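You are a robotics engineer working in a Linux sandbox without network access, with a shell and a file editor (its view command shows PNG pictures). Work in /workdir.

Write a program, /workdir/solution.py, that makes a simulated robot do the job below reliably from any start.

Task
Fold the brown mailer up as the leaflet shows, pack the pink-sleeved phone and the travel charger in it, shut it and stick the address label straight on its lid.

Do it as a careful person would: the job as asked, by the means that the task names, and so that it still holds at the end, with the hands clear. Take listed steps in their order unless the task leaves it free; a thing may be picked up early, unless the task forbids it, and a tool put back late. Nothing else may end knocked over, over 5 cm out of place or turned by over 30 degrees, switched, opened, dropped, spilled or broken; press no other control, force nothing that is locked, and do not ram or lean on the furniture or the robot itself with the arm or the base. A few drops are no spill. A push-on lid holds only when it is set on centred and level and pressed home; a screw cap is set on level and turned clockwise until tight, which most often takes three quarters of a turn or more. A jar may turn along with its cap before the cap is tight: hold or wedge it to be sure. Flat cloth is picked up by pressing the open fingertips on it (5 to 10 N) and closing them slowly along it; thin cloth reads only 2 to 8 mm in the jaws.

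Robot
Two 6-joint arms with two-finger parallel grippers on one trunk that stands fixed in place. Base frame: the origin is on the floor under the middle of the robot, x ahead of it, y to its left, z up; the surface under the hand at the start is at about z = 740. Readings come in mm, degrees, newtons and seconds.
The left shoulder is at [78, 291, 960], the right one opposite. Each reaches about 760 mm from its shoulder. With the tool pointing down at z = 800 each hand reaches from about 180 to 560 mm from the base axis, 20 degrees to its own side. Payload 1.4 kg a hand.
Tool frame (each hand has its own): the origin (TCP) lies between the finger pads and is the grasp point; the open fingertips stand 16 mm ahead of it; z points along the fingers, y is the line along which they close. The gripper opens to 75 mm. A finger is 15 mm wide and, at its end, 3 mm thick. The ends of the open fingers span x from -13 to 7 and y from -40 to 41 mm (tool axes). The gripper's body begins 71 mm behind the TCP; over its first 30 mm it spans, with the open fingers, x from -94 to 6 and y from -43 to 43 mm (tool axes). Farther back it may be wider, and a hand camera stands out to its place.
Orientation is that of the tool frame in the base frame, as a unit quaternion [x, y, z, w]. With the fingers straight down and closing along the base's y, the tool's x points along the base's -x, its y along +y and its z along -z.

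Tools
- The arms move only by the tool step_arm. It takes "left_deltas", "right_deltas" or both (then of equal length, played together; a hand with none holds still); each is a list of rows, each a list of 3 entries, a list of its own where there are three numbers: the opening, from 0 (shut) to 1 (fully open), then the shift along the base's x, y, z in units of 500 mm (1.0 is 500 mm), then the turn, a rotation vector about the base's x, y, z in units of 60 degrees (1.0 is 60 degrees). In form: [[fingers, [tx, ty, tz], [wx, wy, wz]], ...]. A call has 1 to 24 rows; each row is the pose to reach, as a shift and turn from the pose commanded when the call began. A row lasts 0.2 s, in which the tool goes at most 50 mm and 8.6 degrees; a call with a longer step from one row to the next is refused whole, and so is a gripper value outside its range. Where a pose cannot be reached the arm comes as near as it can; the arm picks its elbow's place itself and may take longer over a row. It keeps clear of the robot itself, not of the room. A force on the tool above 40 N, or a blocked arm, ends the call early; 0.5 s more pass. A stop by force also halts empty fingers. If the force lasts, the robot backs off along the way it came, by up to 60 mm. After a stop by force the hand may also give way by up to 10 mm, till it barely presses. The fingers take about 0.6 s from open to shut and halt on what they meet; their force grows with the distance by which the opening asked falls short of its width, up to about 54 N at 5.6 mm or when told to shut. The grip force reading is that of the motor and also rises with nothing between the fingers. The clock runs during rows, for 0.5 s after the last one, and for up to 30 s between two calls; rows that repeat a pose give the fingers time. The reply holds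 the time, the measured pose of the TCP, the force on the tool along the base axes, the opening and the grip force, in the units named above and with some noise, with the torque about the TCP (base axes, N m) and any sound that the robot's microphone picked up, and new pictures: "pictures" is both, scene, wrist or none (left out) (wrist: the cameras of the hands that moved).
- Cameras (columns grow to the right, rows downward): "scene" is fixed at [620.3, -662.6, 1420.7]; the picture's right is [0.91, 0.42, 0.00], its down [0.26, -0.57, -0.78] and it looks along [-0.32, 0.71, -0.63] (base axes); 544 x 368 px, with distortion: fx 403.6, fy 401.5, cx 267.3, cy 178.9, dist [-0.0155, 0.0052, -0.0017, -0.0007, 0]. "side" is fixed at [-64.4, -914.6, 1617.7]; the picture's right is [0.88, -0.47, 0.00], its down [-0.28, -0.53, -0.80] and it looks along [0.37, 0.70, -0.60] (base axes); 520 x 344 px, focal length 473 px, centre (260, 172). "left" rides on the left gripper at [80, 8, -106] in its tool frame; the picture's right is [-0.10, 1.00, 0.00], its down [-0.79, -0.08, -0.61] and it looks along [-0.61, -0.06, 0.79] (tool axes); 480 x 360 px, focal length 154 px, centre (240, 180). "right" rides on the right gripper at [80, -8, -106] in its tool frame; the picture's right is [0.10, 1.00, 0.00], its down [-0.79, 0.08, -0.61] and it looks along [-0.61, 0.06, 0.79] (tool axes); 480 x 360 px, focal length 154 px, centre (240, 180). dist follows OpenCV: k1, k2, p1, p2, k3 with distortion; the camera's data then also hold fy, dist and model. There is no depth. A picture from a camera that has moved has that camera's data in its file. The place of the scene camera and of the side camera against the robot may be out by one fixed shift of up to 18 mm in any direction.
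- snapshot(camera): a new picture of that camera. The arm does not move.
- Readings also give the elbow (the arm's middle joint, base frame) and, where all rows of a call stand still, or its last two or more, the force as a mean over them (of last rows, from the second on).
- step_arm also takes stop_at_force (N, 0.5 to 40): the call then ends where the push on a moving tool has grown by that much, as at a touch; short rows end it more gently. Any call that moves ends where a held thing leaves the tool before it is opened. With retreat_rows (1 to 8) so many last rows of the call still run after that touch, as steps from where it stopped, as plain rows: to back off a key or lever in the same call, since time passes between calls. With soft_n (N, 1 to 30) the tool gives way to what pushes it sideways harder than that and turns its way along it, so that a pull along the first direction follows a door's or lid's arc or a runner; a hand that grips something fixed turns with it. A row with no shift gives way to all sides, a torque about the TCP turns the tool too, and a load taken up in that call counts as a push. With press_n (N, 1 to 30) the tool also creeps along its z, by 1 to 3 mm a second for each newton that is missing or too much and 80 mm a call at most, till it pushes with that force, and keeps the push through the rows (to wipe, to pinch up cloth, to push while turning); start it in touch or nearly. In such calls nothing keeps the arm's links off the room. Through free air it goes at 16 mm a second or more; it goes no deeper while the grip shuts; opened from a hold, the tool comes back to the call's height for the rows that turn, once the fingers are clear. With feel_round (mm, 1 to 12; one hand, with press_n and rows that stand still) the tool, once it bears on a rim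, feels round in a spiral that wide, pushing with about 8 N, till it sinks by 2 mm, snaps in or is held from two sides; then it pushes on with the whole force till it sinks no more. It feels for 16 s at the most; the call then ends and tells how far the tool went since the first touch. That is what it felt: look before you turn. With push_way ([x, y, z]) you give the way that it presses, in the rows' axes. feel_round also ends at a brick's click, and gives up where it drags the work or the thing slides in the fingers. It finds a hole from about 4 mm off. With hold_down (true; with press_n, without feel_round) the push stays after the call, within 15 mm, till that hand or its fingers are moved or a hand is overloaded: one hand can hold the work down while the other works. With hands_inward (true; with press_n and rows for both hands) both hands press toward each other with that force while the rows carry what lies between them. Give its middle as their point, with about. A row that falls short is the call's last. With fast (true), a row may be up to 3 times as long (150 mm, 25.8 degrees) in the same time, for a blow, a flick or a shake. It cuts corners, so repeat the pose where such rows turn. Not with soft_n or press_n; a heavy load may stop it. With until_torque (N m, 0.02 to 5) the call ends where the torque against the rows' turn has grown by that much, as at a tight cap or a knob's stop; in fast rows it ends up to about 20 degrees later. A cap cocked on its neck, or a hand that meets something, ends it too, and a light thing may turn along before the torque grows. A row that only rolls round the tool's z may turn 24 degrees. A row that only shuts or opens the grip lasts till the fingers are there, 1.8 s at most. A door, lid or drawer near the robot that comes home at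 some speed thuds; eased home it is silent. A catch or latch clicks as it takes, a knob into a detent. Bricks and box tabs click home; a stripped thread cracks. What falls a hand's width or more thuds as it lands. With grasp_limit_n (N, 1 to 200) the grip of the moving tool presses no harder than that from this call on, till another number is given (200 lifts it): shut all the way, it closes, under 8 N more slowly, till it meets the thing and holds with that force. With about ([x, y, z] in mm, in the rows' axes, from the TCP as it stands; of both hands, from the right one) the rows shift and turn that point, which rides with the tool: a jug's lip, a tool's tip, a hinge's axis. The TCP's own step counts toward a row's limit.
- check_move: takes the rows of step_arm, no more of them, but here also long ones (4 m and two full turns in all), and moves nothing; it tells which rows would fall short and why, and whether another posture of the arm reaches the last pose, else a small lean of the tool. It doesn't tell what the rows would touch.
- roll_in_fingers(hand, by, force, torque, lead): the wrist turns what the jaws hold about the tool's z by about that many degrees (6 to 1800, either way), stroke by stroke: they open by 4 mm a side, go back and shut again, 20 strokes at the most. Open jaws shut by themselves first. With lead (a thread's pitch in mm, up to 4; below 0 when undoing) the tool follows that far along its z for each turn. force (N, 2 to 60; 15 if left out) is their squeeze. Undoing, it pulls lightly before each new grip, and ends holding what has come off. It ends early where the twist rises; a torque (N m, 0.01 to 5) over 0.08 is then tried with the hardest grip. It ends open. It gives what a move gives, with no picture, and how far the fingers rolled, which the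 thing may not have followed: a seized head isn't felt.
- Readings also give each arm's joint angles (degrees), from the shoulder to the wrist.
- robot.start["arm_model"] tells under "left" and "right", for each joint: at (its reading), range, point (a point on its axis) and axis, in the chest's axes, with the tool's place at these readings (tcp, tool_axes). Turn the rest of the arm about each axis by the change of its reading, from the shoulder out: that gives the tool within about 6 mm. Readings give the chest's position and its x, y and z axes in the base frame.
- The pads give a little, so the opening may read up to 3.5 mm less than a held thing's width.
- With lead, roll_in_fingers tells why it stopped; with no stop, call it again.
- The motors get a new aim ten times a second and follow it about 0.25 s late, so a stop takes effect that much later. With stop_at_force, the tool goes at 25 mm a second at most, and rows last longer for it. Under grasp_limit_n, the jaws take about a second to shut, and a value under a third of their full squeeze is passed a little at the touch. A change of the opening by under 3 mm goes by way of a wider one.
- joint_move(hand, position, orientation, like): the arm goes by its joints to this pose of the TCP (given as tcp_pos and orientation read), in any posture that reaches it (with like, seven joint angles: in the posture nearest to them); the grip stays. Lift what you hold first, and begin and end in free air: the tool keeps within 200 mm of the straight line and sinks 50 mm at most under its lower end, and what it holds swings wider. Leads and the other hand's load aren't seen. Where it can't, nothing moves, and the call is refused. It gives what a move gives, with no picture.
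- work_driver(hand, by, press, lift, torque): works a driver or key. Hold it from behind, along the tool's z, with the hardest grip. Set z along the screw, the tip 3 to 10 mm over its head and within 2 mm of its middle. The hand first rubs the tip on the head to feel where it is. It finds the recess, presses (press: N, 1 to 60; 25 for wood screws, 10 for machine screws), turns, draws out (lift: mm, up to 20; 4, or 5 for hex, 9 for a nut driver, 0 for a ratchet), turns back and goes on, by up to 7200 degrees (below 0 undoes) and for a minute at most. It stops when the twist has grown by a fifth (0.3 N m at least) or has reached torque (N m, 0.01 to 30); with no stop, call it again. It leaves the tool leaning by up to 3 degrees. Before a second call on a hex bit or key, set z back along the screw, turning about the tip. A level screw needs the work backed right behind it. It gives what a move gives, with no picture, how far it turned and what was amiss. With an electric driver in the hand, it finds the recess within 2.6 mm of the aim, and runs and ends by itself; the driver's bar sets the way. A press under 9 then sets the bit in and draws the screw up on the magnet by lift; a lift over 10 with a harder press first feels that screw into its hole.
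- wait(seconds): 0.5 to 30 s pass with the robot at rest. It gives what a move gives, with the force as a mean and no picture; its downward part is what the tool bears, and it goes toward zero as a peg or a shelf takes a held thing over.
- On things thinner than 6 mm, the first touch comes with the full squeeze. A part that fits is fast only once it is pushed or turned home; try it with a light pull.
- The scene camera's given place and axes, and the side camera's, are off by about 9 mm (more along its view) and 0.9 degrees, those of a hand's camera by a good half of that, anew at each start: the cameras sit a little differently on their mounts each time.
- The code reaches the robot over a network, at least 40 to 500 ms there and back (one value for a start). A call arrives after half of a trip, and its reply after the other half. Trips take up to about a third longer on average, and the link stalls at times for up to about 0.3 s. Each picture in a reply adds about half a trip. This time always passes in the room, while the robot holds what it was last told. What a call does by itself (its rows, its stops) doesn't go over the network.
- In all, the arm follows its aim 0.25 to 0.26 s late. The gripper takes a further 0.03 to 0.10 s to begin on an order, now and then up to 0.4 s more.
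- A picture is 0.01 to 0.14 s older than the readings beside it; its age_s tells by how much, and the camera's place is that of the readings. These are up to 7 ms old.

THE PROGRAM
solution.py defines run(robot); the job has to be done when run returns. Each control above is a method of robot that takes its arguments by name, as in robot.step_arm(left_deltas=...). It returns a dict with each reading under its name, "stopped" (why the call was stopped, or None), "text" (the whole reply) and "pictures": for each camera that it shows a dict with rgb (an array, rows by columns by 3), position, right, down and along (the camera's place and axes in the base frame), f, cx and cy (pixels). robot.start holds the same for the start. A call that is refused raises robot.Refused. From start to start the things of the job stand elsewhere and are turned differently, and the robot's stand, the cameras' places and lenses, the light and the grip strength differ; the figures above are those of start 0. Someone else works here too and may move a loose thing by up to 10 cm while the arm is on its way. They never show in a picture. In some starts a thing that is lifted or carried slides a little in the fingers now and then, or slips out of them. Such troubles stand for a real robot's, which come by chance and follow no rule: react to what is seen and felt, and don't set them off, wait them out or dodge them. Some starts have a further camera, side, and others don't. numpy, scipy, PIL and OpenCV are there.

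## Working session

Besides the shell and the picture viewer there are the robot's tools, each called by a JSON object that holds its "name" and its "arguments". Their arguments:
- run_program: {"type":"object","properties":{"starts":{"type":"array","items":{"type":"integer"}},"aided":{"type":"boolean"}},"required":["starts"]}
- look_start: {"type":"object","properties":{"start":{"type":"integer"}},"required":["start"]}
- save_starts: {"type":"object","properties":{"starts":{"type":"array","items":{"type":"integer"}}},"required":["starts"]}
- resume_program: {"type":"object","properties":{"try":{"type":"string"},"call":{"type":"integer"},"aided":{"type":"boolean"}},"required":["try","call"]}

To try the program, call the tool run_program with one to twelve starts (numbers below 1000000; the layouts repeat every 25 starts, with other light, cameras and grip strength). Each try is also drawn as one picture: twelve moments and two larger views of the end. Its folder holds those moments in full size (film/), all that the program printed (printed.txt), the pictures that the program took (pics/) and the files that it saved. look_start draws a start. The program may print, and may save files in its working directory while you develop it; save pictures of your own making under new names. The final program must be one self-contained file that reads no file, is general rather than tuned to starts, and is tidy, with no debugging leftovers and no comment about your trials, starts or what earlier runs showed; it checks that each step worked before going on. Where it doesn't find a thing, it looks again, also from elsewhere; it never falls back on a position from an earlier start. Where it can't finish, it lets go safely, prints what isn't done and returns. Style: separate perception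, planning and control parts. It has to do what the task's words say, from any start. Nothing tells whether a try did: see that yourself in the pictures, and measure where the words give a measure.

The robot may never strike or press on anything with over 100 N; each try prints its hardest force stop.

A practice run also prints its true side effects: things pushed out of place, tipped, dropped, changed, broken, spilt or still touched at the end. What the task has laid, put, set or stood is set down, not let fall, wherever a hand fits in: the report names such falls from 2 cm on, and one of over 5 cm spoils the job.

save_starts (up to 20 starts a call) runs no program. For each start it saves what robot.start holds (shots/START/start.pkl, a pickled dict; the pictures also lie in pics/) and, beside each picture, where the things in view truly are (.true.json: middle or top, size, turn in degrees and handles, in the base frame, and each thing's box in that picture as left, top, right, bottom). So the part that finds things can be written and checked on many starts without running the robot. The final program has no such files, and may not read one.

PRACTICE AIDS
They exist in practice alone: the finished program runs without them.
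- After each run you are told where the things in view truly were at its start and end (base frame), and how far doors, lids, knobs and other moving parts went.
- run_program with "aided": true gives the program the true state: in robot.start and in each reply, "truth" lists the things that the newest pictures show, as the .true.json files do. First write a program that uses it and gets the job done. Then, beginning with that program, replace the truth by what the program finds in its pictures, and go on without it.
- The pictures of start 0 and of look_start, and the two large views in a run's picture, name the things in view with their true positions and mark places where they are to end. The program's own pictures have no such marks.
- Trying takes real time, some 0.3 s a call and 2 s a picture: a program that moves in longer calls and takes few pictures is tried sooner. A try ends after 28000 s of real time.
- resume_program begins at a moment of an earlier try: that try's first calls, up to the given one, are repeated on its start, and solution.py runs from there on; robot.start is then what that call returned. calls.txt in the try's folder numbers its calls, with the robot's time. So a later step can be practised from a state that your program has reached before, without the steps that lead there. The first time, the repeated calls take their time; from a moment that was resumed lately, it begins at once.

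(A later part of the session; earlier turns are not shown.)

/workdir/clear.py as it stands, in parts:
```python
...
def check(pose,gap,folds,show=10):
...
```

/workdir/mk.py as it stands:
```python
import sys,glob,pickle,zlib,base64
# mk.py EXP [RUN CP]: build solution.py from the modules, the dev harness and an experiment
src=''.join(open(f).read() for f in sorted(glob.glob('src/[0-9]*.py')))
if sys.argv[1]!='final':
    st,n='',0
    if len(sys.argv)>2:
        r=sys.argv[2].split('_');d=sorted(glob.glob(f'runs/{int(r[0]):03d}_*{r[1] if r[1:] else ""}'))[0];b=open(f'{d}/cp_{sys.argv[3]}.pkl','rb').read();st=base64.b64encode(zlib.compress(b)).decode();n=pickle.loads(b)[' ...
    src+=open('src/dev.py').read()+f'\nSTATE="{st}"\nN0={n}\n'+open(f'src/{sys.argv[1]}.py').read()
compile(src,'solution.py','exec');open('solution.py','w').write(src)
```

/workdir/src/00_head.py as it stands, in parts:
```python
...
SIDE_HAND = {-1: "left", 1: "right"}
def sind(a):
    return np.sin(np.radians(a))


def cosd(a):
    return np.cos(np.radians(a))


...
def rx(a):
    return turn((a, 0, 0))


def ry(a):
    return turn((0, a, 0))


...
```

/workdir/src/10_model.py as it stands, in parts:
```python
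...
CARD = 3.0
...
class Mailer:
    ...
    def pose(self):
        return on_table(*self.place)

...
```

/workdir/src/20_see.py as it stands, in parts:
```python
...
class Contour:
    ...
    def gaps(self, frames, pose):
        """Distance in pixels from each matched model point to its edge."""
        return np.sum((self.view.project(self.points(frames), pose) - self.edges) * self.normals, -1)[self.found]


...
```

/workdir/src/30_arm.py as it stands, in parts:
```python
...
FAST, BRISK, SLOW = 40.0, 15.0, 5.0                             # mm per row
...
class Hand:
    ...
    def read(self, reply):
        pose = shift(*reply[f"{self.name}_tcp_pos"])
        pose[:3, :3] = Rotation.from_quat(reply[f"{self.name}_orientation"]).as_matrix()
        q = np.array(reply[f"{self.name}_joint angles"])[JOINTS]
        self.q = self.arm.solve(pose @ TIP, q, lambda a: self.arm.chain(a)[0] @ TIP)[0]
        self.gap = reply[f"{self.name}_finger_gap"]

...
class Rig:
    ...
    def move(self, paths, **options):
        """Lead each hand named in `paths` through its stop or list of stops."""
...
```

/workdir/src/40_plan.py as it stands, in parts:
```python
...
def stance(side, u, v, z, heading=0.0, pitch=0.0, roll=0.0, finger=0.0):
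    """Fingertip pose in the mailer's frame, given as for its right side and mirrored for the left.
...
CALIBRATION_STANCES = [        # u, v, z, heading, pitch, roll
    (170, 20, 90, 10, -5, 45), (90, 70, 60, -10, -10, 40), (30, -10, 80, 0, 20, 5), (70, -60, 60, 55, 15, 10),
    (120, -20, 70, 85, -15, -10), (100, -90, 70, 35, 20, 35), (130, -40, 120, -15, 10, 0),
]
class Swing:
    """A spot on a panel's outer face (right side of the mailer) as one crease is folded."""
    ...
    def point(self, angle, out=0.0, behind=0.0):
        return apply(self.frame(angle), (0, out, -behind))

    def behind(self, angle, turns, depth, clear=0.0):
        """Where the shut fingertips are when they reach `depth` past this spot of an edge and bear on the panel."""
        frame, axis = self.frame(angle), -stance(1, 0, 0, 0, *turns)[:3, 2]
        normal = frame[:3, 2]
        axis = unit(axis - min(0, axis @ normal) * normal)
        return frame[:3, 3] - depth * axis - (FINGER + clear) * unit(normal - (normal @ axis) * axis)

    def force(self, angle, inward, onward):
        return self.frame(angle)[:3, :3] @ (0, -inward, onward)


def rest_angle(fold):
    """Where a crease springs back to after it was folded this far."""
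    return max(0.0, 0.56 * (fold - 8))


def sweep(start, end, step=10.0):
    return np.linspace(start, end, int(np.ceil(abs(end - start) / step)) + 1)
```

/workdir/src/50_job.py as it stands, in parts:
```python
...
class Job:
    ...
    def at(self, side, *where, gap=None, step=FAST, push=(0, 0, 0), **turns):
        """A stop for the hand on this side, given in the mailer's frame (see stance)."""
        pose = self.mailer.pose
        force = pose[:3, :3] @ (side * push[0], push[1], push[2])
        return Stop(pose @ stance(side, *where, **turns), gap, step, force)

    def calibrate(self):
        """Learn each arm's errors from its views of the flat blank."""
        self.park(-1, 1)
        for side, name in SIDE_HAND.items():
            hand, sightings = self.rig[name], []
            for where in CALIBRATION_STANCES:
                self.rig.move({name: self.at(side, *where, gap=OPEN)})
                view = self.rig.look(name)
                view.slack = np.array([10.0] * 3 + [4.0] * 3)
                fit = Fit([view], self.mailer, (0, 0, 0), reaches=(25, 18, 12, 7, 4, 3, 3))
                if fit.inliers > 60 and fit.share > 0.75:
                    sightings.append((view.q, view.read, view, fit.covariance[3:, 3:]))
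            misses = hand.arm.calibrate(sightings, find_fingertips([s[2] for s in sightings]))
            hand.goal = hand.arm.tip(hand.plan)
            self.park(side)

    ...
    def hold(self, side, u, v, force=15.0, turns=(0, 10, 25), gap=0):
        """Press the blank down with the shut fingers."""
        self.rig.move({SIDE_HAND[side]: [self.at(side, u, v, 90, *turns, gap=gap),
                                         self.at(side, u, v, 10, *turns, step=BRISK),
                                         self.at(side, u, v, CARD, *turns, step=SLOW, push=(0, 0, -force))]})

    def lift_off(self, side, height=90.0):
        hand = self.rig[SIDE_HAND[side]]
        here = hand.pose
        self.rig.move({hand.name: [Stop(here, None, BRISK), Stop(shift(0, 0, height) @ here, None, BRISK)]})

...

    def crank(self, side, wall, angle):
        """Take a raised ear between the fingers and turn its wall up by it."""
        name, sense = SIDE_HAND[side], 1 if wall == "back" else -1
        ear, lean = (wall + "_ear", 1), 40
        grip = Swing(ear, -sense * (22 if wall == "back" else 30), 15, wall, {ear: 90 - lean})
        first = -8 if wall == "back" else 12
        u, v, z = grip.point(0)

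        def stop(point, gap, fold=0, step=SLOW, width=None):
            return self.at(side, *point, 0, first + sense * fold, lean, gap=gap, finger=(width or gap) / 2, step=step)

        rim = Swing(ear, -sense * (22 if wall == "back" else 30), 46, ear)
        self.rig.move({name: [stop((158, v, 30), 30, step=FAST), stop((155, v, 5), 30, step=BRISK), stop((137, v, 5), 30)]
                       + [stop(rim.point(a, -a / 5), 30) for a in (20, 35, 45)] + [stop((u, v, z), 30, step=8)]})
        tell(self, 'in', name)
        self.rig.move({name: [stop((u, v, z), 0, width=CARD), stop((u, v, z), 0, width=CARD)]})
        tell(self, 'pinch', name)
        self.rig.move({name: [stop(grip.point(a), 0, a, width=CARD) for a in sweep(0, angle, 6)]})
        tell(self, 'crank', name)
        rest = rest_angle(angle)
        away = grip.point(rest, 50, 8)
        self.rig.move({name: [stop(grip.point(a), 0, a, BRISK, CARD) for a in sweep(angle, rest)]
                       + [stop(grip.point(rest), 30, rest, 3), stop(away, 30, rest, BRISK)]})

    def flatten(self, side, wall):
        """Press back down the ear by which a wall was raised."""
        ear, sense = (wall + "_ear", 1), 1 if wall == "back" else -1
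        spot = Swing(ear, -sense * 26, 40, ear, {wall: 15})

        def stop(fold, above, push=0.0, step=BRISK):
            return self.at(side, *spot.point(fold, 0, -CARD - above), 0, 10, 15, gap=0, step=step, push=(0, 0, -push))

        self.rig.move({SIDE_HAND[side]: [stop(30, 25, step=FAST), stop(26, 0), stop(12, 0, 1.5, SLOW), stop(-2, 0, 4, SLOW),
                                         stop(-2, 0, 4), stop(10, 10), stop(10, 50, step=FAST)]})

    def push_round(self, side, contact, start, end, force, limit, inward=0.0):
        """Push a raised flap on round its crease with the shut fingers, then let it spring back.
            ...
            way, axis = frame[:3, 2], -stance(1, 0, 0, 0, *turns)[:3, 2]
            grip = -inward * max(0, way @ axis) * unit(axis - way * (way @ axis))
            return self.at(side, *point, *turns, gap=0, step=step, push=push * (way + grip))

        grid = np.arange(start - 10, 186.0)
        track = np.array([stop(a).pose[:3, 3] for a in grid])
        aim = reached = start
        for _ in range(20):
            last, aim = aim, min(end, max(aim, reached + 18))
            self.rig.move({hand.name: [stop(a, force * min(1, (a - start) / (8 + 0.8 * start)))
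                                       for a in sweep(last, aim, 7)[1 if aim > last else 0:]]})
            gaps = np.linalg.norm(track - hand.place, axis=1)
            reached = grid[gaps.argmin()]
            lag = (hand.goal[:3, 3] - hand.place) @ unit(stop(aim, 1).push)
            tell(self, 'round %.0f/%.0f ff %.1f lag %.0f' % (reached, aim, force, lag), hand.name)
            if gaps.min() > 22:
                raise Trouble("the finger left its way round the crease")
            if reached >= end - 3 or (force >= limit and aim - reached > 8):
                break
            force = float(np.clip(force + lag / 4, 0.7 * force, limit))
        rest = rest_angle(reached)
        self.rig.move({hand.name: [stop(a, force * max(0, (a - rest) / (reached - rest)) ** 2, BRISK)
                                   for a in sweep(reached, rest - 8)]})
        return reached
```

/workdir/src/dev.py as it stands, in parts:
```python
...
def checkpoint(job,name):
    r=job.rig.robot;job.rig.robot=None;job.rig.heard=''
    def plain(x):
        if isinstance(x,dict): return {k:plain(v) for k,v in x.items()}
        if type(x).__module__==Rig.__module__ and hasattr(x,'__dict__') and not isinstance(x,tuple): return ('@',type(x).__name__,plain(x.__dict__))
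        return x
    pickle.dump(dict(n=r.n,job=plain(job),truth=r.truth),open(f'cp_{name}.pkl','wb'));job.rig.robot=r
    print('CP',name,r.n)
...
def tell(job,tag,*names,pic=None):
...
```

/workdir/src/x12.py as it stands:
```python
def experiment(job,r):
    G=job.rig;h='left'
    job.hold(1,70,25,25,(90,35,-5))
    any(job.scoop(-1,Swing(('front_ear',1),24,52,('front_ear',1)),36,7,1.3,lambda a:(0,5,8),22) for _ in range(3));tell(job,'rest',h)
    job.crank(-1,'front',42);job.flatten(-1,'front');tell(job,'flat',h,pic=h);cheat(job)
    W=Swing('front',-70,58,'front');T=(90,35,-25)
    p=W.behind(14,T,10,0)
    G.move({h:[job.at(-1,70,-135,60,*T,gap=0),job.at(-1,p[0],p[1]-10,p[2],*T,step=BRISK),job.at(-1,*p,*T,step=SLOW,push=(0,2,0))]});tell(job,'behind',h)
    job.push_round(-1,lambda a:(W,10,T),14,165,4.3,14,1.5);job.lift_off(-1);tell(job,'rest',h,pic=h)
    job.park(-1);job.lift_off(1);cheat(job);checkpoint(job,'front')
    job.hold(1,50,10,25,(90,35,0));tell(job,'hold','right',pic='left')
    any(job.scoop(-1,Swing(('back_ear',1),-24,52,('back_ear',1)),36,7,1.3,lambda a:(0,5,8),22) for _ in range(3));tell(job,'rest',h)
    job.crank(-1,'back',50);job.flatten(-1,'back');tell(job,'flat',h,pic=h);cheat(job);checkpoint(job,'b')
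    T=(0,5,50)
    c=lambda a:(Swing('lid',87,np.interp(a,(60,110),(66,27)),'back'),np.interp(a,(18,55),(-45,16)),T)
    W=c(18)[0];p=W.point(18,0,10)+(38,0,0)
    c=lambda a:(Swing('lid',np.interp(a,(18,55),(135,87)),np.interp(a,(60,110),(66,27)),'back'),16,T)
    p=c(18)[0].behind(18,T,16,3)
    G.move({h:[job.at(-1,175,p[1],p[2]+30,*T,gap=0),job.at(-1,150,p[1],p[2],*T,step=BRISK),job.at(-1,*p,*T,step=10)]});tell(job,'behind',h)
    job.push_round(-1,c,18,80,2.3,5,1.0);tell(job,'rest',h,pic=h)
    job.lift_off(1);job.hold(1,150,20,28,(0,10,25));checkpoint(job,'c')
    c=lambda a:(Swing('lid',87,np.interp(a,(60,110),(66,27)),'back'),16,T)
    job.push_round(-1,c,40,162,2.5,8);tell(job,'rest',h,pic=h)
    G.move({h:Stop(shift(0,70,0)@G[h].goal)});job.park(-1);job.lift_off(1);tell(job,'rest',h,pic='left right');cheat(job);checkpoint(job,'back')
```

```bash
cd /workdir; python3 - <<'E'
s=open('src/50_job.py').read()
i=s.index('    def crank(');j=s.index('    def flatten')
s=s[:i]+'''    def crank(self, side, wall, angle):
        """Take a raised ear between the fingers and turn its wall up by it."""
        name, sense = SIDE_HAND[side], 1 if wall == "back" else -1
        ear, lean = (wall + "_ear", 1), 40
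        x, first = (-20, -8) if wall == "back" else (30, 12)
        rim, grip = Swing(ear, x, 52, ear), Swing(ear, x, 38, wall, {ear: 90 - lean})
        axis, v = np.array([sind(lean), 0, cosd(lean)]), grip.point(0)[1]

        def stop(point, gap, fold=0, step=SLOW, push=(0, 0, 0)):
            return self.at(side, *point, 0, first + sense * fold, lean, gap=gap, finger=max(gap, CARD) / 2,
                           step=step, push=push)

        self.rig.move({name: [stop((158, v, 30), 24, step=FAST), stop((155, v, 6), 24, step=BRISK), stop((139, v, 6), 24)]
                       + [stop(rim.point(a) - depth * axis, 24, push=rim.force(a, 0.5, lift))
                          for a, depth, lift in ((22, 11, 0.5), (35, 12, 1.2), (48, 14, 1.2))]})
        tell(self, 'in', name)
        self.rig.move({name: [stop(grip.point(0), 0)] * 2})
        tell(self, 'pinch', name)
        self.rig.move({name: [stop(grip.point(a), 0, a, 8) for a in sweep(0, angle, 6)]})
        tell(self, 'crank', name)
        rest = rest_angle(angle)
        self.rig.move({name: [stop(grip.point(a), 0, a, BRISK) for a in sweep(angle, rest)]
                       + [stop(grip.point(rest), 24, rest, 3), stop(grip.point(rest, 25, 12), 24, rest, 10)]})

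'''+s[j:]
open('src/50_job.py','w').write(s)
E
python3 mk.py x12 14 cal
```

```text
resume 014_start2 33
```

{"name": "resume_program", "arguments": {"try": "014_start2", "call": 33, "aided": true}}

```text
start 2: the program ran to its end; ended at 185 s after 45 calls; force stops 0; side effects: post box is still touched; picture: runs/039_start2/film.png
truly, at the start (base frame, mm): brown mailer middle [395.0, -31.0, 741.0], turned -90.0 degrees; pink-sleeved phone middle [289.0, 353.0, 748.0], turned 93.0 degrees; brown mailer inside top [399.0, -31.0, 743.0], turned -90.0 degrees; travel charger middle [466.0, 368.0, 749.0], turned -29.0 degrees; address label middle [326.0, -352.0, 815.0], turned -87.0 degrees; brown mailer front wall middle [310.0, -31.0, 741.0], turned to 0.0 degrees (shut 90.0, open 0.0); brown mailer right front ear middle [311.0, -151.0, 741.0], turned to -0.0 degrees (shut 90.0, open 0.0); brown mailer right outer wall middle [396.0, -159.0, 741.0], turned to -0.0 degrees (shut 90.0, open 0.0); brown mailer right wall top middle [396.0, -191.0, 741.0], turned to 0.0 degrees (shut 90.0, open 0.0); brown mailer left front ear middle [311.0, 88.0, 741.0], turned to -0.0 degrees (shut 90.0, open 0.0); brown mailer right inner wall middle [396.0, -223.0, 741.0], turned to 0.0 degrees (shut 90.0, open 0.0); brown mailer back wall middle [481.0, -31.0, 741.0], turned to -0.0 degrees (shut 90.0, open 0.0); brown mailer left inner wall middle [395.0, 161.0, 741.0], turned to 0.0 degrees (shut 90.0, open 0.0); brown mailer right back ear middle [480.0, -151.0, 741.0], turned to 0.0 degrees (shut 90.0, open 0.0); brown mailer left wall top middle [395.0, 129.0, 741.0], turned to 0.0 degrees (shut 90.0, open 0.0); brown mailer left outer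 wall middle [395.0, 96.0, 741.0], turned to -0.0 degrees (shut 90.0, open 0.0)
truly, at the end (base frame, mm): brown mailer middle [399.0, -30.0, 741.0], turned -92.0 degrees; pink-sleeved phone middle [289.0, 353.0, 748.0], turned 93.0 degrees; brown mailer inside top [403.0, -30.0, 743.0], turned -92.0 degrees; travel charger middle [466.0, 368.0, 749.0], turned -29.0 degrees; address label middle [326.0, -352.0, 815.0], turned -87.0 degrees; brown mailer right outer wall middle [395.0, -157.0, 742.0], turned to 0.1 degrees (shut 90.0, open 0.0); brown mailer left back ear middle [485.0, 87.0, 752.0], turned to 10.4 degrees (shut 90.0, open 0.0); brown mailer right back ear middle [479.0, -152.0, 748.0], turned to 0.1 degrees (shut 90.0, open 0.0); brown mailer back wall middle [484.0, -32.0, 748.0], turned to 12.6 degrees (shut 90.0, open 0.0); brown mailer right wall top middle [394.0, -190.0, 742.0], turned to -0.0 degrees (shut 90.0, open 0.0); brown mailer left outer wall middle [403.0, 98.0, 742.0], turned to 0.0 degrees (shut 90.0, open 0.0); brown mailer right front ear middle [315.0, -147.0, 756.0], turned to 0.1 degrees (shut 90.0, open 0.0); brown mailer front wall middle [318.0, -27.0, 757.0], turned to 32.5 degrees (shut 90.0, open 0.0); brown mailer left wall top middle [404.0, 130.0, 742.0], turned to -0.0 degrees (shut 90.0, open 0.0); brown mailer left lid wing middle [569.0, 73.0, 767.0], turned to 0.1 degrees (shut 90.0, open 0.0); brown mailer left inner wall middle [404.0, 162.0, 742.0], turned to -0.0 degrees (shut 90.0, open 0.0)
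truly, parts that move: brown mailer front wall turns from 90 (shut) to 0 (open) degrees: 0 at the start, -0.9 to 54.2 on the way, 32.5 at the end; brown mailer right front ear turns from 90 (shut) to 0 (open) degrees: -0 at the start, -0 to 0.1 on the way, 0.1 at the end; brown mailer right outer wall turns from 90 (shut) to 0 (open) degrees: -0 at the start, -0 to 0.1 on the way, 0.1 at the end; brown mailer right wall top turns from 90 (shut) to 0 (open) degrees: 0 at the start, 0 to 0 on the way, -0 at the end; brown mailer left front ear turns from 90 (shut) to 0 (open) degrees: -0 at the start, -0 to 52.3 on the way, 11.5 at the end; brown mailer right inner wall turns from 90 (shut) to 0 (open) degrees: 0 at the start, 0 to 0 on the way, -0 at the end; brown mailer back wall turns from 90 (shut) to 0 (open) degrees: -0 at the start, -0 to 47.1 on the way, 12.6 at the end; brown mailer left inner wall turns from 90 (shut) to 0 (open) degrees: 0 at the start, 0 to 0 on the way, -0 at the end
6.6 37.6] e[1.4 1.5 1.6] F[1.3 0.1 -0.1] g24 | lfe=52
pinch l[-119.3 -87.2 30.8] e[-0.1 -0.5 0.2] F[1.2 0.2 -2.2] g2 | 395,-31,742 -90 t0 lfe=50
crank l[-122.5 -55.5 43.2] e[-3.3 4. -0.2] F[1.5 -1.4 -0.9] g2 | 398,-30,741 -92 t0 fw=38
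flat l[-123.9 -63.9 64.9] e[1.4 2.8 1. ] F[0. -0.1 -1. ] g0 | fw=11 lfe=11
behind l[-67.3 -114.2 2.6] e[-0.9 -2.7 -1.4] F[-0.5 1.8 1.5] g0 | fw=14
round 30/32 ff 4.3 lag 3 l[-67.6 -107.1 20.1] e[-1.8 -1.8 -1.1] F[2. 4.6 1.9] g0 | fw=34
round 50/48 ff 4.9 lag -2 l[-67.3 -93.5 35. ] e[-2.1 2. 1. ] F[1. 4.2 2.6] g0 | fw=54
round 97/68 ff 4.4 lag -29 l[-56.7 -57. 65.7] e[8.1 23.1 20.4] F[1.4 3.3 -1. ] g0 | 399,-30,741 -92 t0 fw=33
round 125/115 ff 3.1 lag -9 l[-65.1 -26.9 56.1] e[-2.3 13. 6. ] F[0.3 0.4 -0.5] g0 | 
round 147/143 ff 2.2 lag -4 l[-64. -12.8 35.7] e[-3.8 2.3 -3.9] F[-0.8 -1. 2. ] g0 | 
round 169/165 ff 1.5 lag -5 l[-64.8 -1.5 16.8] e[-4. -3.3 -6.1] F[-0.5 -0.7 1. ] g0 | 
rest l[-66.1 -68.2 139.7] e[-0.3 1. 1.1] F[0.1 -0.2 -0.3] g0 | fw=33 lfe=12
CP front 62
hold r[51.3 1.7 1.7] e[1.3 -8.3 -1.3] F[ 0.4 0.1 -24.4] g0 | fw=33
edge l[-125.3 76.8 4. ] e[-0.8 -3.5 1.5] F[7.2 0.5 -3.3] g44 | 
lifted l[-119. 77.1 28.9] e[-3.1 -3.1 -4.3] F[6.7 0.2 -1.9] g44 | lbe=28
rest l[-138.4 79.8 19.6] e[-0.5 -0.5 -1.6] F[0. 0.1 0.4] g44 | lbe=11
in l[-112.2 77.2 37.7] e[0.3 -0.4 1.6] F[1.5 0.5 0.2] g24 | lbe=47
pinch l[-120.6 77.6 31.3] e[-1.4 0.9 0.7] F[0.4 0.6 1. ] g2 | lbe=49
crank l[-120.5 47.9 35.8] e[-1.3 0.8 0.2] F[0.5 0.2 0.3] g2 | bw=47
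flat l[-126.4 64.9 64.8] e[-1.2 -1.8 0.9] F[0.3 0.3 -0.6] g0 | fw=32 bw=13 lbe=10
CP b 78
Traceback (most recent call last):
  File "solution.py", line 917, in run
    try: experiment(restore(spy) if STATE else Job(spy),spy)
         ~~~~~~~~~~^^^^^^^^^^^^^^^^^^^^^^^^^^^^^^^^^^^^^^^^^
  File "solution.py", line 942, in experiment
    G.move({h:[job.at(-1,175,p[1],p[2]+30,*T,gap=0),job.at(-1,150,p[1],p[2],*T,step=BRISK),job.at(-1,*p,*T,step=10)]});tell(job,'behind',h)
    ~~~~~~^^^^^^^^^^^^^^^^^^^^^^^^^^^^^^^^^^^^^^^^^^^^^^^^^^^^^^^^^^^^^^^^^^^^^^^^^^^^^^^^^^^^^^^^^^^^^^^^^^^^^^^^^^^^
  File "solution.py", line 605, in move
    plans = {name: self[name].rows([s] if isinstance(s, Stop) else s) for name, s in paths.items()}
                   ~~~~~~~~~~~~~~~^^^^^^^^^^^^^^^^^^^^^^^^^^^^^^^^^^^
  File "solution.py", line 572, in rows
    raise Trouble(f"the {self.name} hand cannot reach {np.round(stop.pose[:3, 3])}")
<run_path>.Trouble: the left hand cannot reach [583. 139. 793.]

calls 78 real 140
```

```bash
cd /workdir; python3 - <<'E'
s=open('src/40_plan.py').read()
s=s.replace('''CALIBRATION_STANCES''','''def turns_of(pose):
    """Heading, pitch and roll (see stance) of a hand turned this way from upright."""
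    return Rotation.from_matrix(pose[:3, :3]).as_euler("ZXY", degrees=True)


CALIBRATION_STANCES''',1)
open('src/40_plan.py','w').write(s)
s=open('src/50_job.py').read()
s=s.replace('''(-20, -8) if wall''','''(-20, -17) if wall''').replace('''else (30, 12)''','''else (30, 14)''')
s=s.replace('''            return self.at(side, *point, 0, first + sense * fold, lean, gap=gap, finger=max(gap, CARD) / 2,
                           step=step, push=push)''','''            turns = turns_of(rx(sense * fold) @ ry(lean) @ rx(first))
            return self.at(side, *point, *turns, gap=gap, finger=max(gap, CARD) / 2, step=step, push=push)''')
s=s.replace("def flatten(self, side, wall):","def flatten(self, side, wall, fold):").replace("Swing(ear, -sense * 26, 40, ear, {wall: 15})","Swing(ear, -sense * 14, 42, ear, {wall: fold})")
s=s.replace("stop(-2, 0, 4, SLOW),\n                                         stop(-2, 0, 4)","stop(-3, 0, 3, SLOW),\n                                         stop(-3, 0, 3)")
s=s.replace("if gaps.min() > 22:","if gaps.min() > 22 or lag < -22:")
open('src/50_job.py','w').write(s)
s=open('src/x12.py').read()
s=s.replace("job.flatten(-1,'front')","job.flatten(-1,'front',15)").replace("job.crank(-1,'back',50);job.flatten(-1,'back')","job.crank(-1,'back',64);job.flatten(-1,'back',28)")
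s=s.replace("lambda a:(W,10,T)","lambda a:(W,np.interp(a,(14,35,65),(10,12,17)),T)")
i=s.index("    T=(0,5,50)");j=s.index("    job.lift_off(1);job.hold(1,150")
s=s[:i]+'''    T=(0,10,50)
    c=lambda a:(Swing('lid',np.interp(a,(26,58),(135,87)),np.interp(a,(60,110),(58,27)),'back'),16,T)
    p=c(26)[0].behind(26,T,16,5)
    G.move({h:[job.at(-1,175,p[1]-30,p[2]+30,*T,gap=0),job.at(-1,155,p[1],p[2],*T,step=BRISK),job.at(-1,*p,*T,step=10)]});tell(job,'behind',h)
    job.push_round(-1,c,26,80,2.4,5,1.0);tell(job,'rest',h,pic=h)
'''+s[j:].replace("(66,27)","(58,27)")
open('src/x12.py','w').write(s)
E
cat > t7.py <<'E'
exec(open('clear.py').read())
for wall,x,first,sense,A in (('back',-20,-17,1,(0,30,64)),('front',30,14,-1,(0,20,42))):
  ear=(wall+'_ear',1);grip=Swing(ear,x,38,wall,{ear:50})
  for a in A:
    T=turns_of(rx(sense*a)@ry(40)@rx(first));print(wall,a,T,grip.point(a),check(stance(1,*grip.point(a),*T),3,{wall:a,ear:50,**({'front':80} if sense>0 else {})},30))
  T=turns_of(ry(40)@rx(first));print('low',check(stance(1,139,grip.point(0)[1],6,*T,finger=12),24,{ear:14},25))
E
python3 t7.py | cut -c1-330; python3 mk.py x12 14 cal
```

```text
resume 014_start2 33Traceback (most recent call last):
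  File "/workdir/t7.py", line 5, in <module>
    T=turns_of(rx(sense*a)@ry(40)@rx(first));print(wall,a,T,grip.point(a),check(stance(1,*grip.point(a),*T),3,{wall:a,ear:50,**({'front':80} if sense>0 else {})},30))
                                                                          ~~~~~^^^^^^^^^^^^^^^^^^^^^^^^^^^^^^^^^^^^^^^^^^^^^^^^^^^^^^^^^^^^^^^^^^^^^^^^^^^^^^^^^^^^^^
  File "<string>", line 31, in check
TypeError: 'Swing' object is not callable
```

```bash
cd /workdir; sed -i 's/grip=Swing/G=Swing/; s/grip\.point/G.point/g' t7.py; python3 t7.py | sed 's/[a-z]*[+-]1\/[a-z]*_ear+1:[0-9]* //g' | cut -c1-300
```

```text
back 0 [ 11.1 -12.9  41.3] [120.4  76.5  29.6] tip-1/outer+1:29
back 30 [11.3 16.5 35.5] [120.4  59.7  35.9] tip-1/outer+1:29
back 64 [16.8 49.6 25.8] [120.4  40.   31.8] tip-1/outer+1:25 tip+1/outer+1:26 cam/table:28 f-1/outer+1:30
low tip-1/outer+1:15 body/table:17 f-1/outer+1:20 tip-1/top+1:23 f-1/top+1:23 tip+1/outer+1:24
front 0 [-9.1 10.7 40.9] [120.4 -86.5  29.6] tip-1/front_ear+1:1
front 20 [-9.1 -9.1 37.7] [120.4 -75.1  38.2] tip-1/front_ear+1:1
front 42 [-10.4 -30.8  33.8] [120.4 -60.   42.5] body/inner+1:19 f-1/inner+1:21 body/table:22
low f-1/outer+1:18 tip-1/outer+1:18 f-1/top+1:20 f-1/inner+1:21 tip-1/top+1:22
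```

{"name": "resume_program", "arguments": {"try": "014_start2", "call": 33, "aided": true}}

```text
start 2: the program ran to its end; ended at 120 s after 21 calls; force stops 0; side effects: post box is still touched; picture: runs/040_start2/film.png
truly, at the start (base frame, mm): brown mailer middle [395.0, -31.0, 741.0], turned -90.0 degrees; pink-sleeved phone middle [289.0, 353.0, 748.0], turned 93.0 degrees; brown mailer inside top [399.0, -31.0, 743.0], turned -90.0 degrees; travel charger middle [466.0, 368.0, 749.0], turned -29.0 degrees; address label middle [326.0, -352.0, 815.0], turned -87.0 degrees; brown mailer front wall middle [310.0, -31.0, 741.0], turned to 0.0 degrees (shut 90.0, open 0.0); brown mailer right front ear middle [311.0, -151.0, 741.0], turned to -0.0 degrees (shut 90.0, open 0.0); brown mailer right outer wall middle [396.0, -159.0, 741.0], turned to -0.0 degrees (shut 90.0, open 0.0); brown mailer right wall top middle [396.0, -191.0, 741.0], turned to 0.0 degrees (shut 90.0, open 0.0); brown mailer left front ear middle [311.0, 88.0, 741.0], turned to -0.0 degrees (shut 90.0, open 0.0); brown mailer right inner wall middle [396.0, -223.0, 741.0], turned to 0.0 degrees (shut 90.0, open 0.0); brown mailer back wall middle [481.0, -31.0, 741.0], turned to -0.0 degrees (shut 90.0, open 0.0); brown mailer left inner wall middle [395.0, 161.0, 741.0], turned to 0.0 degrees (shut 90.0, open 0.0); brown mailer right back ear middle [480.0, -151.0, 741.0], turned to 0.0 degrees (shut 90.0, open 0.0); brown mailer left wall top middle [395.0, 129.0, 741.0], turned to 0.0 degrees (shut 90.0, open 0.0); brown mailer left outer wall middle [395.0, 96.0, 741.0], turned to -0.0 degrees (shut 90.0, open 0.0)
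truly, at the end (base frame, mm): brown mailer middle [396.0, -31.0, 741.0], turned -90.0 degrees; pink-sleeved phone middle [289.0, 353.0, 748.0], turned 93.0 degrees; brown mailer inside top [400.0, -31.0, 743.0], turned -90.0 degrees; travel charger middle [466.0, 368.0, 749.0], turned -29.0 degrees; address label middle [326.0, -352.0, 815.0], turned -87.0 degrees; brown mailer right outer wall middle [396.0, -159.0, 742.0], turned to 0.1 degrees (shut 90.0, open 0.0); brown mailer right back ear middle [480.0, -151.0, 742.0], turned to 0.1 degrees (shut 90.0, open 0.0); brown mailer right wall top middle [396.0, -191.0, 742.0], turned to -0.0 degrees (shut 90.0, open 0.0); brown mailer front wall middle [317.0, -31.0, 759.0], turned to 38.8 degrees (shut 90.0, open 0.0); brown mailer left front ear middle [320.0, 88.0, 763.0], turned to 11.1 degrees (shut 90.0, open 0.0); brown mailer back wall middle [481.0, -31.0, 742.0], turned to 0.1 degrees (shut 90.0, open 0.0); brown mailer right front ear middle [318.0, -151.0, 759.0], turned to 0.0 degrees (shut 90.0, open 0.0); brown mailer right inner wall middle [396.0, -223.0, 742.0], turned to -0.0 degrees (shut 90.0, open 0.0); brown mailer left outer wall middle [395.0, 96.0, 742.0], turned to -0.0 degrees (shut 90.0, open 0.0); brown mailer left wall top middle [395.0, 129.0, 742.0], turned to -0.0 degrees (shut 90.0, open 0.0); brown mailer right lid wing middle [566.0, -139.0, 742.0], turned to 0.0 degrees (shut 90.0, open 0.0)
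truly, parts that move: brown mailer front wall turns from 90 (shut) to 0 (open) degrees: 0 at the start, 0 to 59.5 on the way, 38.8 at the end; brown mailer right front ear turns from 90 (shut) to 0 (open) degrees: -0 at the start, -0 to -0 on the way, 0 at the end; brown mailer right outer wall turns from 90 (shut) to 0 (open) degrees: -0 at the start, -0 to 0.1 on the way, 0.1 at the end; brown mailer right wall top turns from 90 (shut) to 0 (open) degrees: 0 at the start, 0 to 0 on the way, -0 at the end; brown mailer left front ear turns from 90 (shut) to 0 (open) degrees: -0 at the start, -0 to 50.6 on the way, 11.1 at the end; brown mailer right inner wall turns from 90 (shut) to 0 (open) degrees: 0 at the start, 0 to 0 on the way, -0 at the end; brown mailer back wall turns from 90 (shut) to 0 (open) degrees: -0 at the start, -0 to 0.1 on the way, 0.1 at the end; brown mailer left inner wall turns from 90 (shut) to 0 (open) degrees: 0 at the start, 0 to 0 on the way, -0 at the end
edge l[-126.9 -82.1 2.4] e[-2.4 -1.3 -0.1] F[7.5 0.3 -4.2] g45 | 395,-31,741 -90 t0 
lifted l[-116.7 -81.9 34. ] e[-0.9 -1.1 0.8] F[6.6 0.2 -4. ] g44 | lfe=37
rest l[-141.4 -81.4 21.3] e[-3.5 -0.6 0.1] F[0.4 -0.2 -0.7] g44 | lfe=16
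in l[-111.5 -83.9 38.3] e[1.1 2.6 2.2] F[1.4 0.1 0.3] g24 | lfe=51
pinch l[-119.4 -84.5 30.5] e[-0.1 2. -0.1] F[-0. -0.5 -0.3] g2 | 
crank l[-119.9 -57.1 42.1] e[-0.7 2.2 -1.1] F[0.2 -0. 0.4] g2 | fw=42
flat l[-125.2 -53.9 62.3] e[2. 1.1 1.2] F[-0.1 0.1 -0.5] g0 | fw=13 lfe=11
behind l[-66.2 -113.7 3.2] e[0.2 -2.2 -0.8] F[-0.7 1.7 2.4] g0 | 
round 30/32 ff 4.3 lag 3 l[-67.4 -106.8 19.7] e[-2.6 -2.2 -0.2] F[2.9 5.7 0.4] g0 | fw=34
round 41/48 ff 5.0 lag 8 l[-67.1 -100.7 28.2] e[-4.1 -6.9 -2.8] F[2.9 7.9 -1.2] g0 | fw=44
round 96/59 ff 6.9 lag -33 l[-50.8 -59.9 60.2] e[10.9 24.4 23.7] F[0.8 4.3 0.4] g0 | 396,-31,741 -90 t0 fw=60
Traceback (most recent call last):
  File "solution.py", line 922, in run
    try: experiment(restore(spy) if STATE else Job(spy),spy)
         ~~~~~~~~~~^^^^^^^^^^^^^^^^^^^^^^^^^^^^^^^^^^^^^^^^^
  File "solution.py", line 937, in experiment
    job.push_round(-1,lambda a:(W,np.interp(a,(14,35,65),(10,12,17)),T),14,165,4.3,14,1.5);job.lift_off(-1);tell(job,'rest',h,pic=h)
    ~~~~~~~~~~~~~~^^^^^^^^^^^^^^^^^^^^^^^^^^^^^^^^^^^^^^^^^^^^^^^^^^^^^^^^^^^^^^^^^^^^^^^^
  File "solution.py", line 862, in push_round
    raise Trouble("the finger left its way round the crease")
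<run_path>.Trouble: the finger left its way round the crease

calls 54 real 56
```

```bash
cd /workdir; python3 - <<'E'
s=open('src/50_job.py').read()
s=s.replace("force = float(np.clip(force + lag / 4, 0.7 * force, limit))","force = min(limit, force + (lag / 3 if aim == end else np.clip(lag / 8, -1, 0.8)))")
open('src/50_job.py','w').write(s)
s=open('src/x12.py').read()
i=s.index("    W=Swing('front'");j=s.index("job.lift_off(-1);tell")
s=s[:i]+'''    checkpoint(job,'a');W=Swing('front',-48,58,'front');T=(90,35,-25)
    p=W.behind(13,T,10,0)
    G.move({h:[job.at(-1,48,-135,60,*T,gap=0),job.at(-1,p[0],p[1]-10,p[2],*T,step=BRISK),job.at(-1,*p,*T,step=SLOW,push=(0,2,0))]});tell(job,'behind',h)
    a=job.push_round(-1,lambda a:(W,10,T),13,52,4.3,5,1.5)
    G.move({h:[job.at(-1,*W.behind(22,T,d,c),*T,step=8) for d,c in ((10,8),(18,6),(18,0))]});tell(job,'deeper',h)
    job.push_round(-1,lambda a:(W,np.interp(a,(70,130),(18,14)),T),22,165,5,14,1.0);'''+s[j:]
open('src/x12.py','w').write(s)
E
python3 mk.py x12 14 cal
```

```text
resume 014_start2 33
```

{"name": "resume_program", "arguments": {"try": "014_start2", "call": 33, "aided": true}}

```text
start 2: the program ran to its end; ended at 145 s after 40 calls; force stops 0; side effects: post box is still touched; post box front is still touched; picture: runs/041_start2/film.png
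truly, at the start (base frame, mm): brown mailer middle [395.0, -31.0, 741.0], turned -90.0 degrees; pink-sleeved phone middle [289.0, 353.0, 748.0], turned 93.0 degrees; brown mailer inside top [399.0, -31.0, 743.0], turned -90.0 degrees; travel charger middle [466.0, 368.0, 749.0], turned -29.0 degrees; address label middle [326.0, -352.0, 815.0], turned -87.0 degrees; brown mailer front wall middle [310.0, -31.0, 741.0], turned to 0.0 degrees (shut 90.0, open 0.0); brown mailer right front ear middle [311.0, -151.0, 741.0], turned to -0.0 degrees (shut 90.0, open 0.0); brown mailer right outer wall middle [396.0, -159.0, 741.0], turned to -0.0 degrees (shut 90.0, open 0.0); brown mailer right wall top middle [396.0, -191.0, 741.0], turned to 0.0 degrees (shut 90.0, open 0.0); brown mailer left front ear middle [311.0, 88.0, 741.0], turned to -0.0 degrees (shut 90.0, open 0.0); brown mailer right inner wall middle [396.0, -223.0, 741.0], turned to 0.0 degrees (shut 90.0, open 0.0); brown mailer back wall middle [481.0, -31.0, 741.0], turned to -0.0 degrees (shut 90.0, open 0.0); brown mailer left inner wall middle [395.0, 161.0, 741.0], turned to 0.0 degrees (shut 90.0, open 0.0); brown mailer right back ear middle [480.0, -151.0, 741.0], turned to 0.0 degrees (shut 90.0, open 0.0); brown mailer left wall top middle [395.0, 129.0, 741.0], turned to 0.0 degrees (shut 90.0, open 0.0); brown mailer left outer wall middle [395.0, 96.0, 741.0], turned to -0.0 degrees (shut 90.0, open 0.0)
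truly, at the end (base frame, mm): brown mailer middle [397.0, -30.0, 741.0], turned -91.0 degrees; pink-sleeved phone middle [289.0, 353.0, 748.0], turned 93.0 degrees; brown mailer inside top [401.0, -30.0, 743.0], turned -91.0 degrees; travel charger middle [466.0, 368.0, 749.0], turned -29.0 degrees; address label middle [326.0, -352.0, 815.0], turned -87.0 degrees; brown mailer front wall middle [366.0, -30.0, 756.0], turned to 149.1 degrees (shut 90.0, open 0.0); brown mailer right outer wall middle [396.0, -158.0, 742.0], turned to 0.3 degrees (shut 90.0, open 0.0); brown mailer right front ear middle [356.0, -145.0, 768.0], turned to -36.3 degrees (shut 90.0, open 0.0); brown mailer left front ear middle [358.0, 85.0, 769.0], turned to -37.3 degrees (shut 90.0, open 0.0); brown mailer right back ear middle [480.0, -151.0, 742.0], turned to 0.9 degrees (shut 90.0, open 0.0); brown mailer right wall top middle [395.0, -190.0, 742.0], turned to -0.0 degrees (shut 90.0, open 0.0); brown mailer left outer wall middle [399.0, 97.0, 741.0], turned to 0.0 degrees (shut 90.0, open 0.0); brown mailer back wall middle [483.0, -31.0, 741.0], turned to 0.0 degrees (shut 90.0, open 0.0); brown mailer right inner wall middle [395.0, -222.0, 742.0], turned to -0.0 degrees (shut 90.0, open 0.0); brown mailer left wall top middle [399.0, 130.0, 742.0], turned to 1.0 degrees (shut 90.0, open 0.0); brown mailer left back ear middle [483.0, 88.0, 742.0], turned to 0.0 degrees (shut 90.0, open 0.0)
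truly, parts that move: brown mailer front wall turns from 90 (shut) to 0 (open) degrees: 0 at the start, -0.1 to 149.1 on the way, 149.1 at the end; brown mailer right front ear turns from 90 (shut) to 0 (open) degrees: -0 at the start, -36.3 to -0 on the way, -36.3 at the end; brown mailer right outer wall turns from 90 (shut) to 0 (open) degrees: -0 at the start, -0 to 1.2 on the way, 0.3 at the end; brown mailer right wall top turns from 90 (shut) to 0 (open) degrees: 0 at the start, 0 to 0 on the way, -0 at the end; brown mailer left front ear turns from 90 (shut) to 0 (open) degrees: -0 at the start, -37.3 to 50.4 on the way, -37.3 at the end; brown mailer right inner wall turns from 90 (shut) to 0 (open) degrees: 0 at the start, 0 to 0 on the way, -0 at the end; brown mailer back wall turns from 90 (shut) to 0 (open) degrees: -0 at the start, -0 to 0.1 on the way, 0 at the end; brown mailer left inner wall turns from 90 (shut) to 0 (open) degrees: 0 at the start, 0 to 0 on the way, -0 at the end
 g0 | fw=47
round 66/60 ff 4.8 lag -5 l[-41.5 -77.3 35.8] e[-2.8 5.3 0.1] F[-0.7 1.7 4.7] g0 | 396,-31,741 -90 t0 fw=69
round 79/84 ff 4.2 lag 3 l[-42.3 -69.2 40.2] e[-3.7 -2.6 -4.3] F[-0. 3.9 1.3] g0 | 397,-31,741 -90 t0 fw=77
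round 92/97 ff 4.6 lag 2 l[-42.2 -59. 41.9] e[-4. -2.5 -5.1] F[-0.3 3.9 1.6] g0 | 397,-30,741 -91 t0 fw=89
round 105/110 ff 4.8 lag 2 l[-41.6 -49.5 41.9] e[-4.1 -3.9 -5.4] F[0.1 4.5 -0.7] g0 | fw=100
round 115/123 ff 5.0 lag 4 l[-40.3 -42.1 40.2] e[-3.8 -7.8 -5.6] F[0.9 6. -3.4] g0 | 397,-30,742 -91 t1 fw=112 lwt=2 low=-2
round 117/133 ff 5.5 lag 5 l[-38.8 -41.6 32.6] e[-3.4 -16.5 -10.6] F[0.4 6.6 -4.1] g0 | 397,-30,743 -91 t1 fw=117
round 118/135 ff 6.1 lag 4 l[-39.5 -40.6 31.3] e[-4.3 -17.3 -11.1] F[-0.1 6.5 -4. ] g0 | 397,-30,741 -91 t0 lfe=2 low=-0
round 123/136 ff 6.6 lag 2 l[-39.3 -37.7 29.7] e[-4.2 -15.3 -12.4] F[-1.1 5.3 -1.9] g0 | fw=124
round 131/141 ff 6.8 lag -1 l[-39. -32.5 26.3] e[-4.5 -14.8 -13.7] F[-1.6 4.1 -1.2] g0 | fw=134 lfe=0
round 133/149 ff 6.7 lag 2 l[-38.8 -31. 25.5] e[-4.8 -20.9 -10.3] F[1.4 7.6 -8.9] g0 | fw=137 rfe=-4 lfe=-3
round 136/151 ff 6.9 lag 1 l[-38.8 -29.6 23.8] e[-4.8 -21.4 -10.7] F[1.4 7.6 -9.2] g0 | fw=140 rfe=-9 lfe=-10
round 138/154 ff 7.0 lag 1 l[-38.8 -28.1 22.6] e[-4.7 -22.6 -9.9] F[ 1.9 8.1 -10.6] g0 | fw=143 rfe=-16 lfe=-18
round 139/156 ff 7.2 lag 1 l[-38.5 -27.3 22. ] e[-4.3 -23.6 -9. ] F[ 1.9 8.3 -11.2] g0 | fw=145 rfe=-22 lfe=-23
round 140/157 ff 7.3 lag 2 l[-38.5 -27.1 21.7] e[-4.3 -24.2 -8.6] F[ 2.5 8.9 -12.6] g0 | rfe=-26 lfe=-27
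round 141/158 ff 7.5 lag 1 l[-38.5 -26.2 20.7] e[-4.2 -24.2 -8.7] F[ 2.4 8.7 -12.7] g0 | fw=147 rfe=-28 lfe=-30
round 142/159 ff 7.6 lag 1 l[-38.3 -25.9 20.5] e[-3.9 -24.8 -8.1] F[ 2.4 8.9 -13.1] g0 | rfe=-31 lfe=-32
round 142/160 ff 7.8 lag 1 l[-38.4 -25.7 19.8] e[-3.9 -25.4 -8. ] F[ 2.7 9.3 -13.9] g0 | fw=149 rfe=-36 lfe=-37
Traceback (most recent call last):
  File "solution.py", line 922, in run
    try: experiment(restore(spy) if STATE else Job(spy),spy)
         ~~~~~~~~~~^^^^^^^^^^^^^^^^^^^^^^^^^^^^^^^^^^^^^^^^^
  File "solution.py", line 939, in experiment
    job.push_round(-1,lambda a:(W,np.interp(a,(70,130),(18,14)),T),22,165,5,14,1.0);job.lift_off(-1);tell(job,'rest',h,pic=h)
    ~~~~~~~~~~~~~~^^^^^^^^^^^^^^^^^^^^^^^^^^^^^^^^^^^^^^^^^^^^^^^^^^^^^^^^^^^^^^^^^
  File "solution.py", line 862, in push_round
    raise Trouble("the finger left its way round the crease")
<run_path>.Trouble: the finger left its way round the crease

calls 73 real 79
```

```bash
cd /workdir
grep -n "CP a" runs/041_start2/printed.txt; python3 - <<'E'
s=open('src/50_job.py').read()
s=s.replace("force = min(limit, force + (lag / 3 if aim == end else np.clip(lag / 8, -1, 0.8)))","force = min(limit, force * (1 + np.clip((aim - reached) / 40, -0.2, 0.4 if reached > 130 else 0.2)))")
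s=s.replace("min(end, max(aim, reached + 18))","min(end, max(aim, reached + (18 if reached < 100 else 12)))")
s=s.replace("(force >= limit and aim - reached > 8)","(force >= limit and aim - reached > 6)")
open('src/50_job.py','w').write(s)
E
cat > src/x13.py <<'E'
def experiment(job,r):
    G=job.rig;h='left'
    W=Swing('front',-48,58,'front');T=(90,35,-25)
    p=W.behind(13,T,10,0)
    G.move({h:[job.at(-1,48,-135,60,*T,gap=0),job.at(-1,p[0],p[1]-10,p[2],*T,step=BRISK),job.at(-1,*p,*T,step=SLOW,push=(0,2,0))]})
    a=job.push_round(-1,lambda a:(W,10,T),13,52,4.3,5,1.5)
    G.move({h:[job.at(-1,*W.behind(22,T,d,c),*T,step=8) for d,c in ((10,8),(18,6),(18,0))]})
    a=job.push_round(-1,lambda a:(W,np.interp(a,(70,110),(18,8)),T),22,132,5,10,1.0);tell(job,'rest',h,pic='right')
    def st(a,f=0): return job.at(-1,*W.behind(a,T,10),*T,step=15,push=W.force(a,0,f))
    for k in range(3):
        G.move({h:[st(a,4*max(0,a-65)/65) for a in sweep(60,130)]});tell(job,'max',h)
        if k==2: r.wait(seconds=30);tell(job,'waited',h)
        G.move({h:[st(a,4*max(0,a-65)/65) for a in sweep(130,55)]});tell(job,'rest',h,pic='right')
    checkpoint(job,'r')
    a=job.push_round(-1,lambda a:(W,8,T),62,168,3.5,25);tell(job,'rest',h,pic='right')
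E
python3 mk.py x13 41 a
```

```text
8:CP a 50
resume 041_start2 50
```

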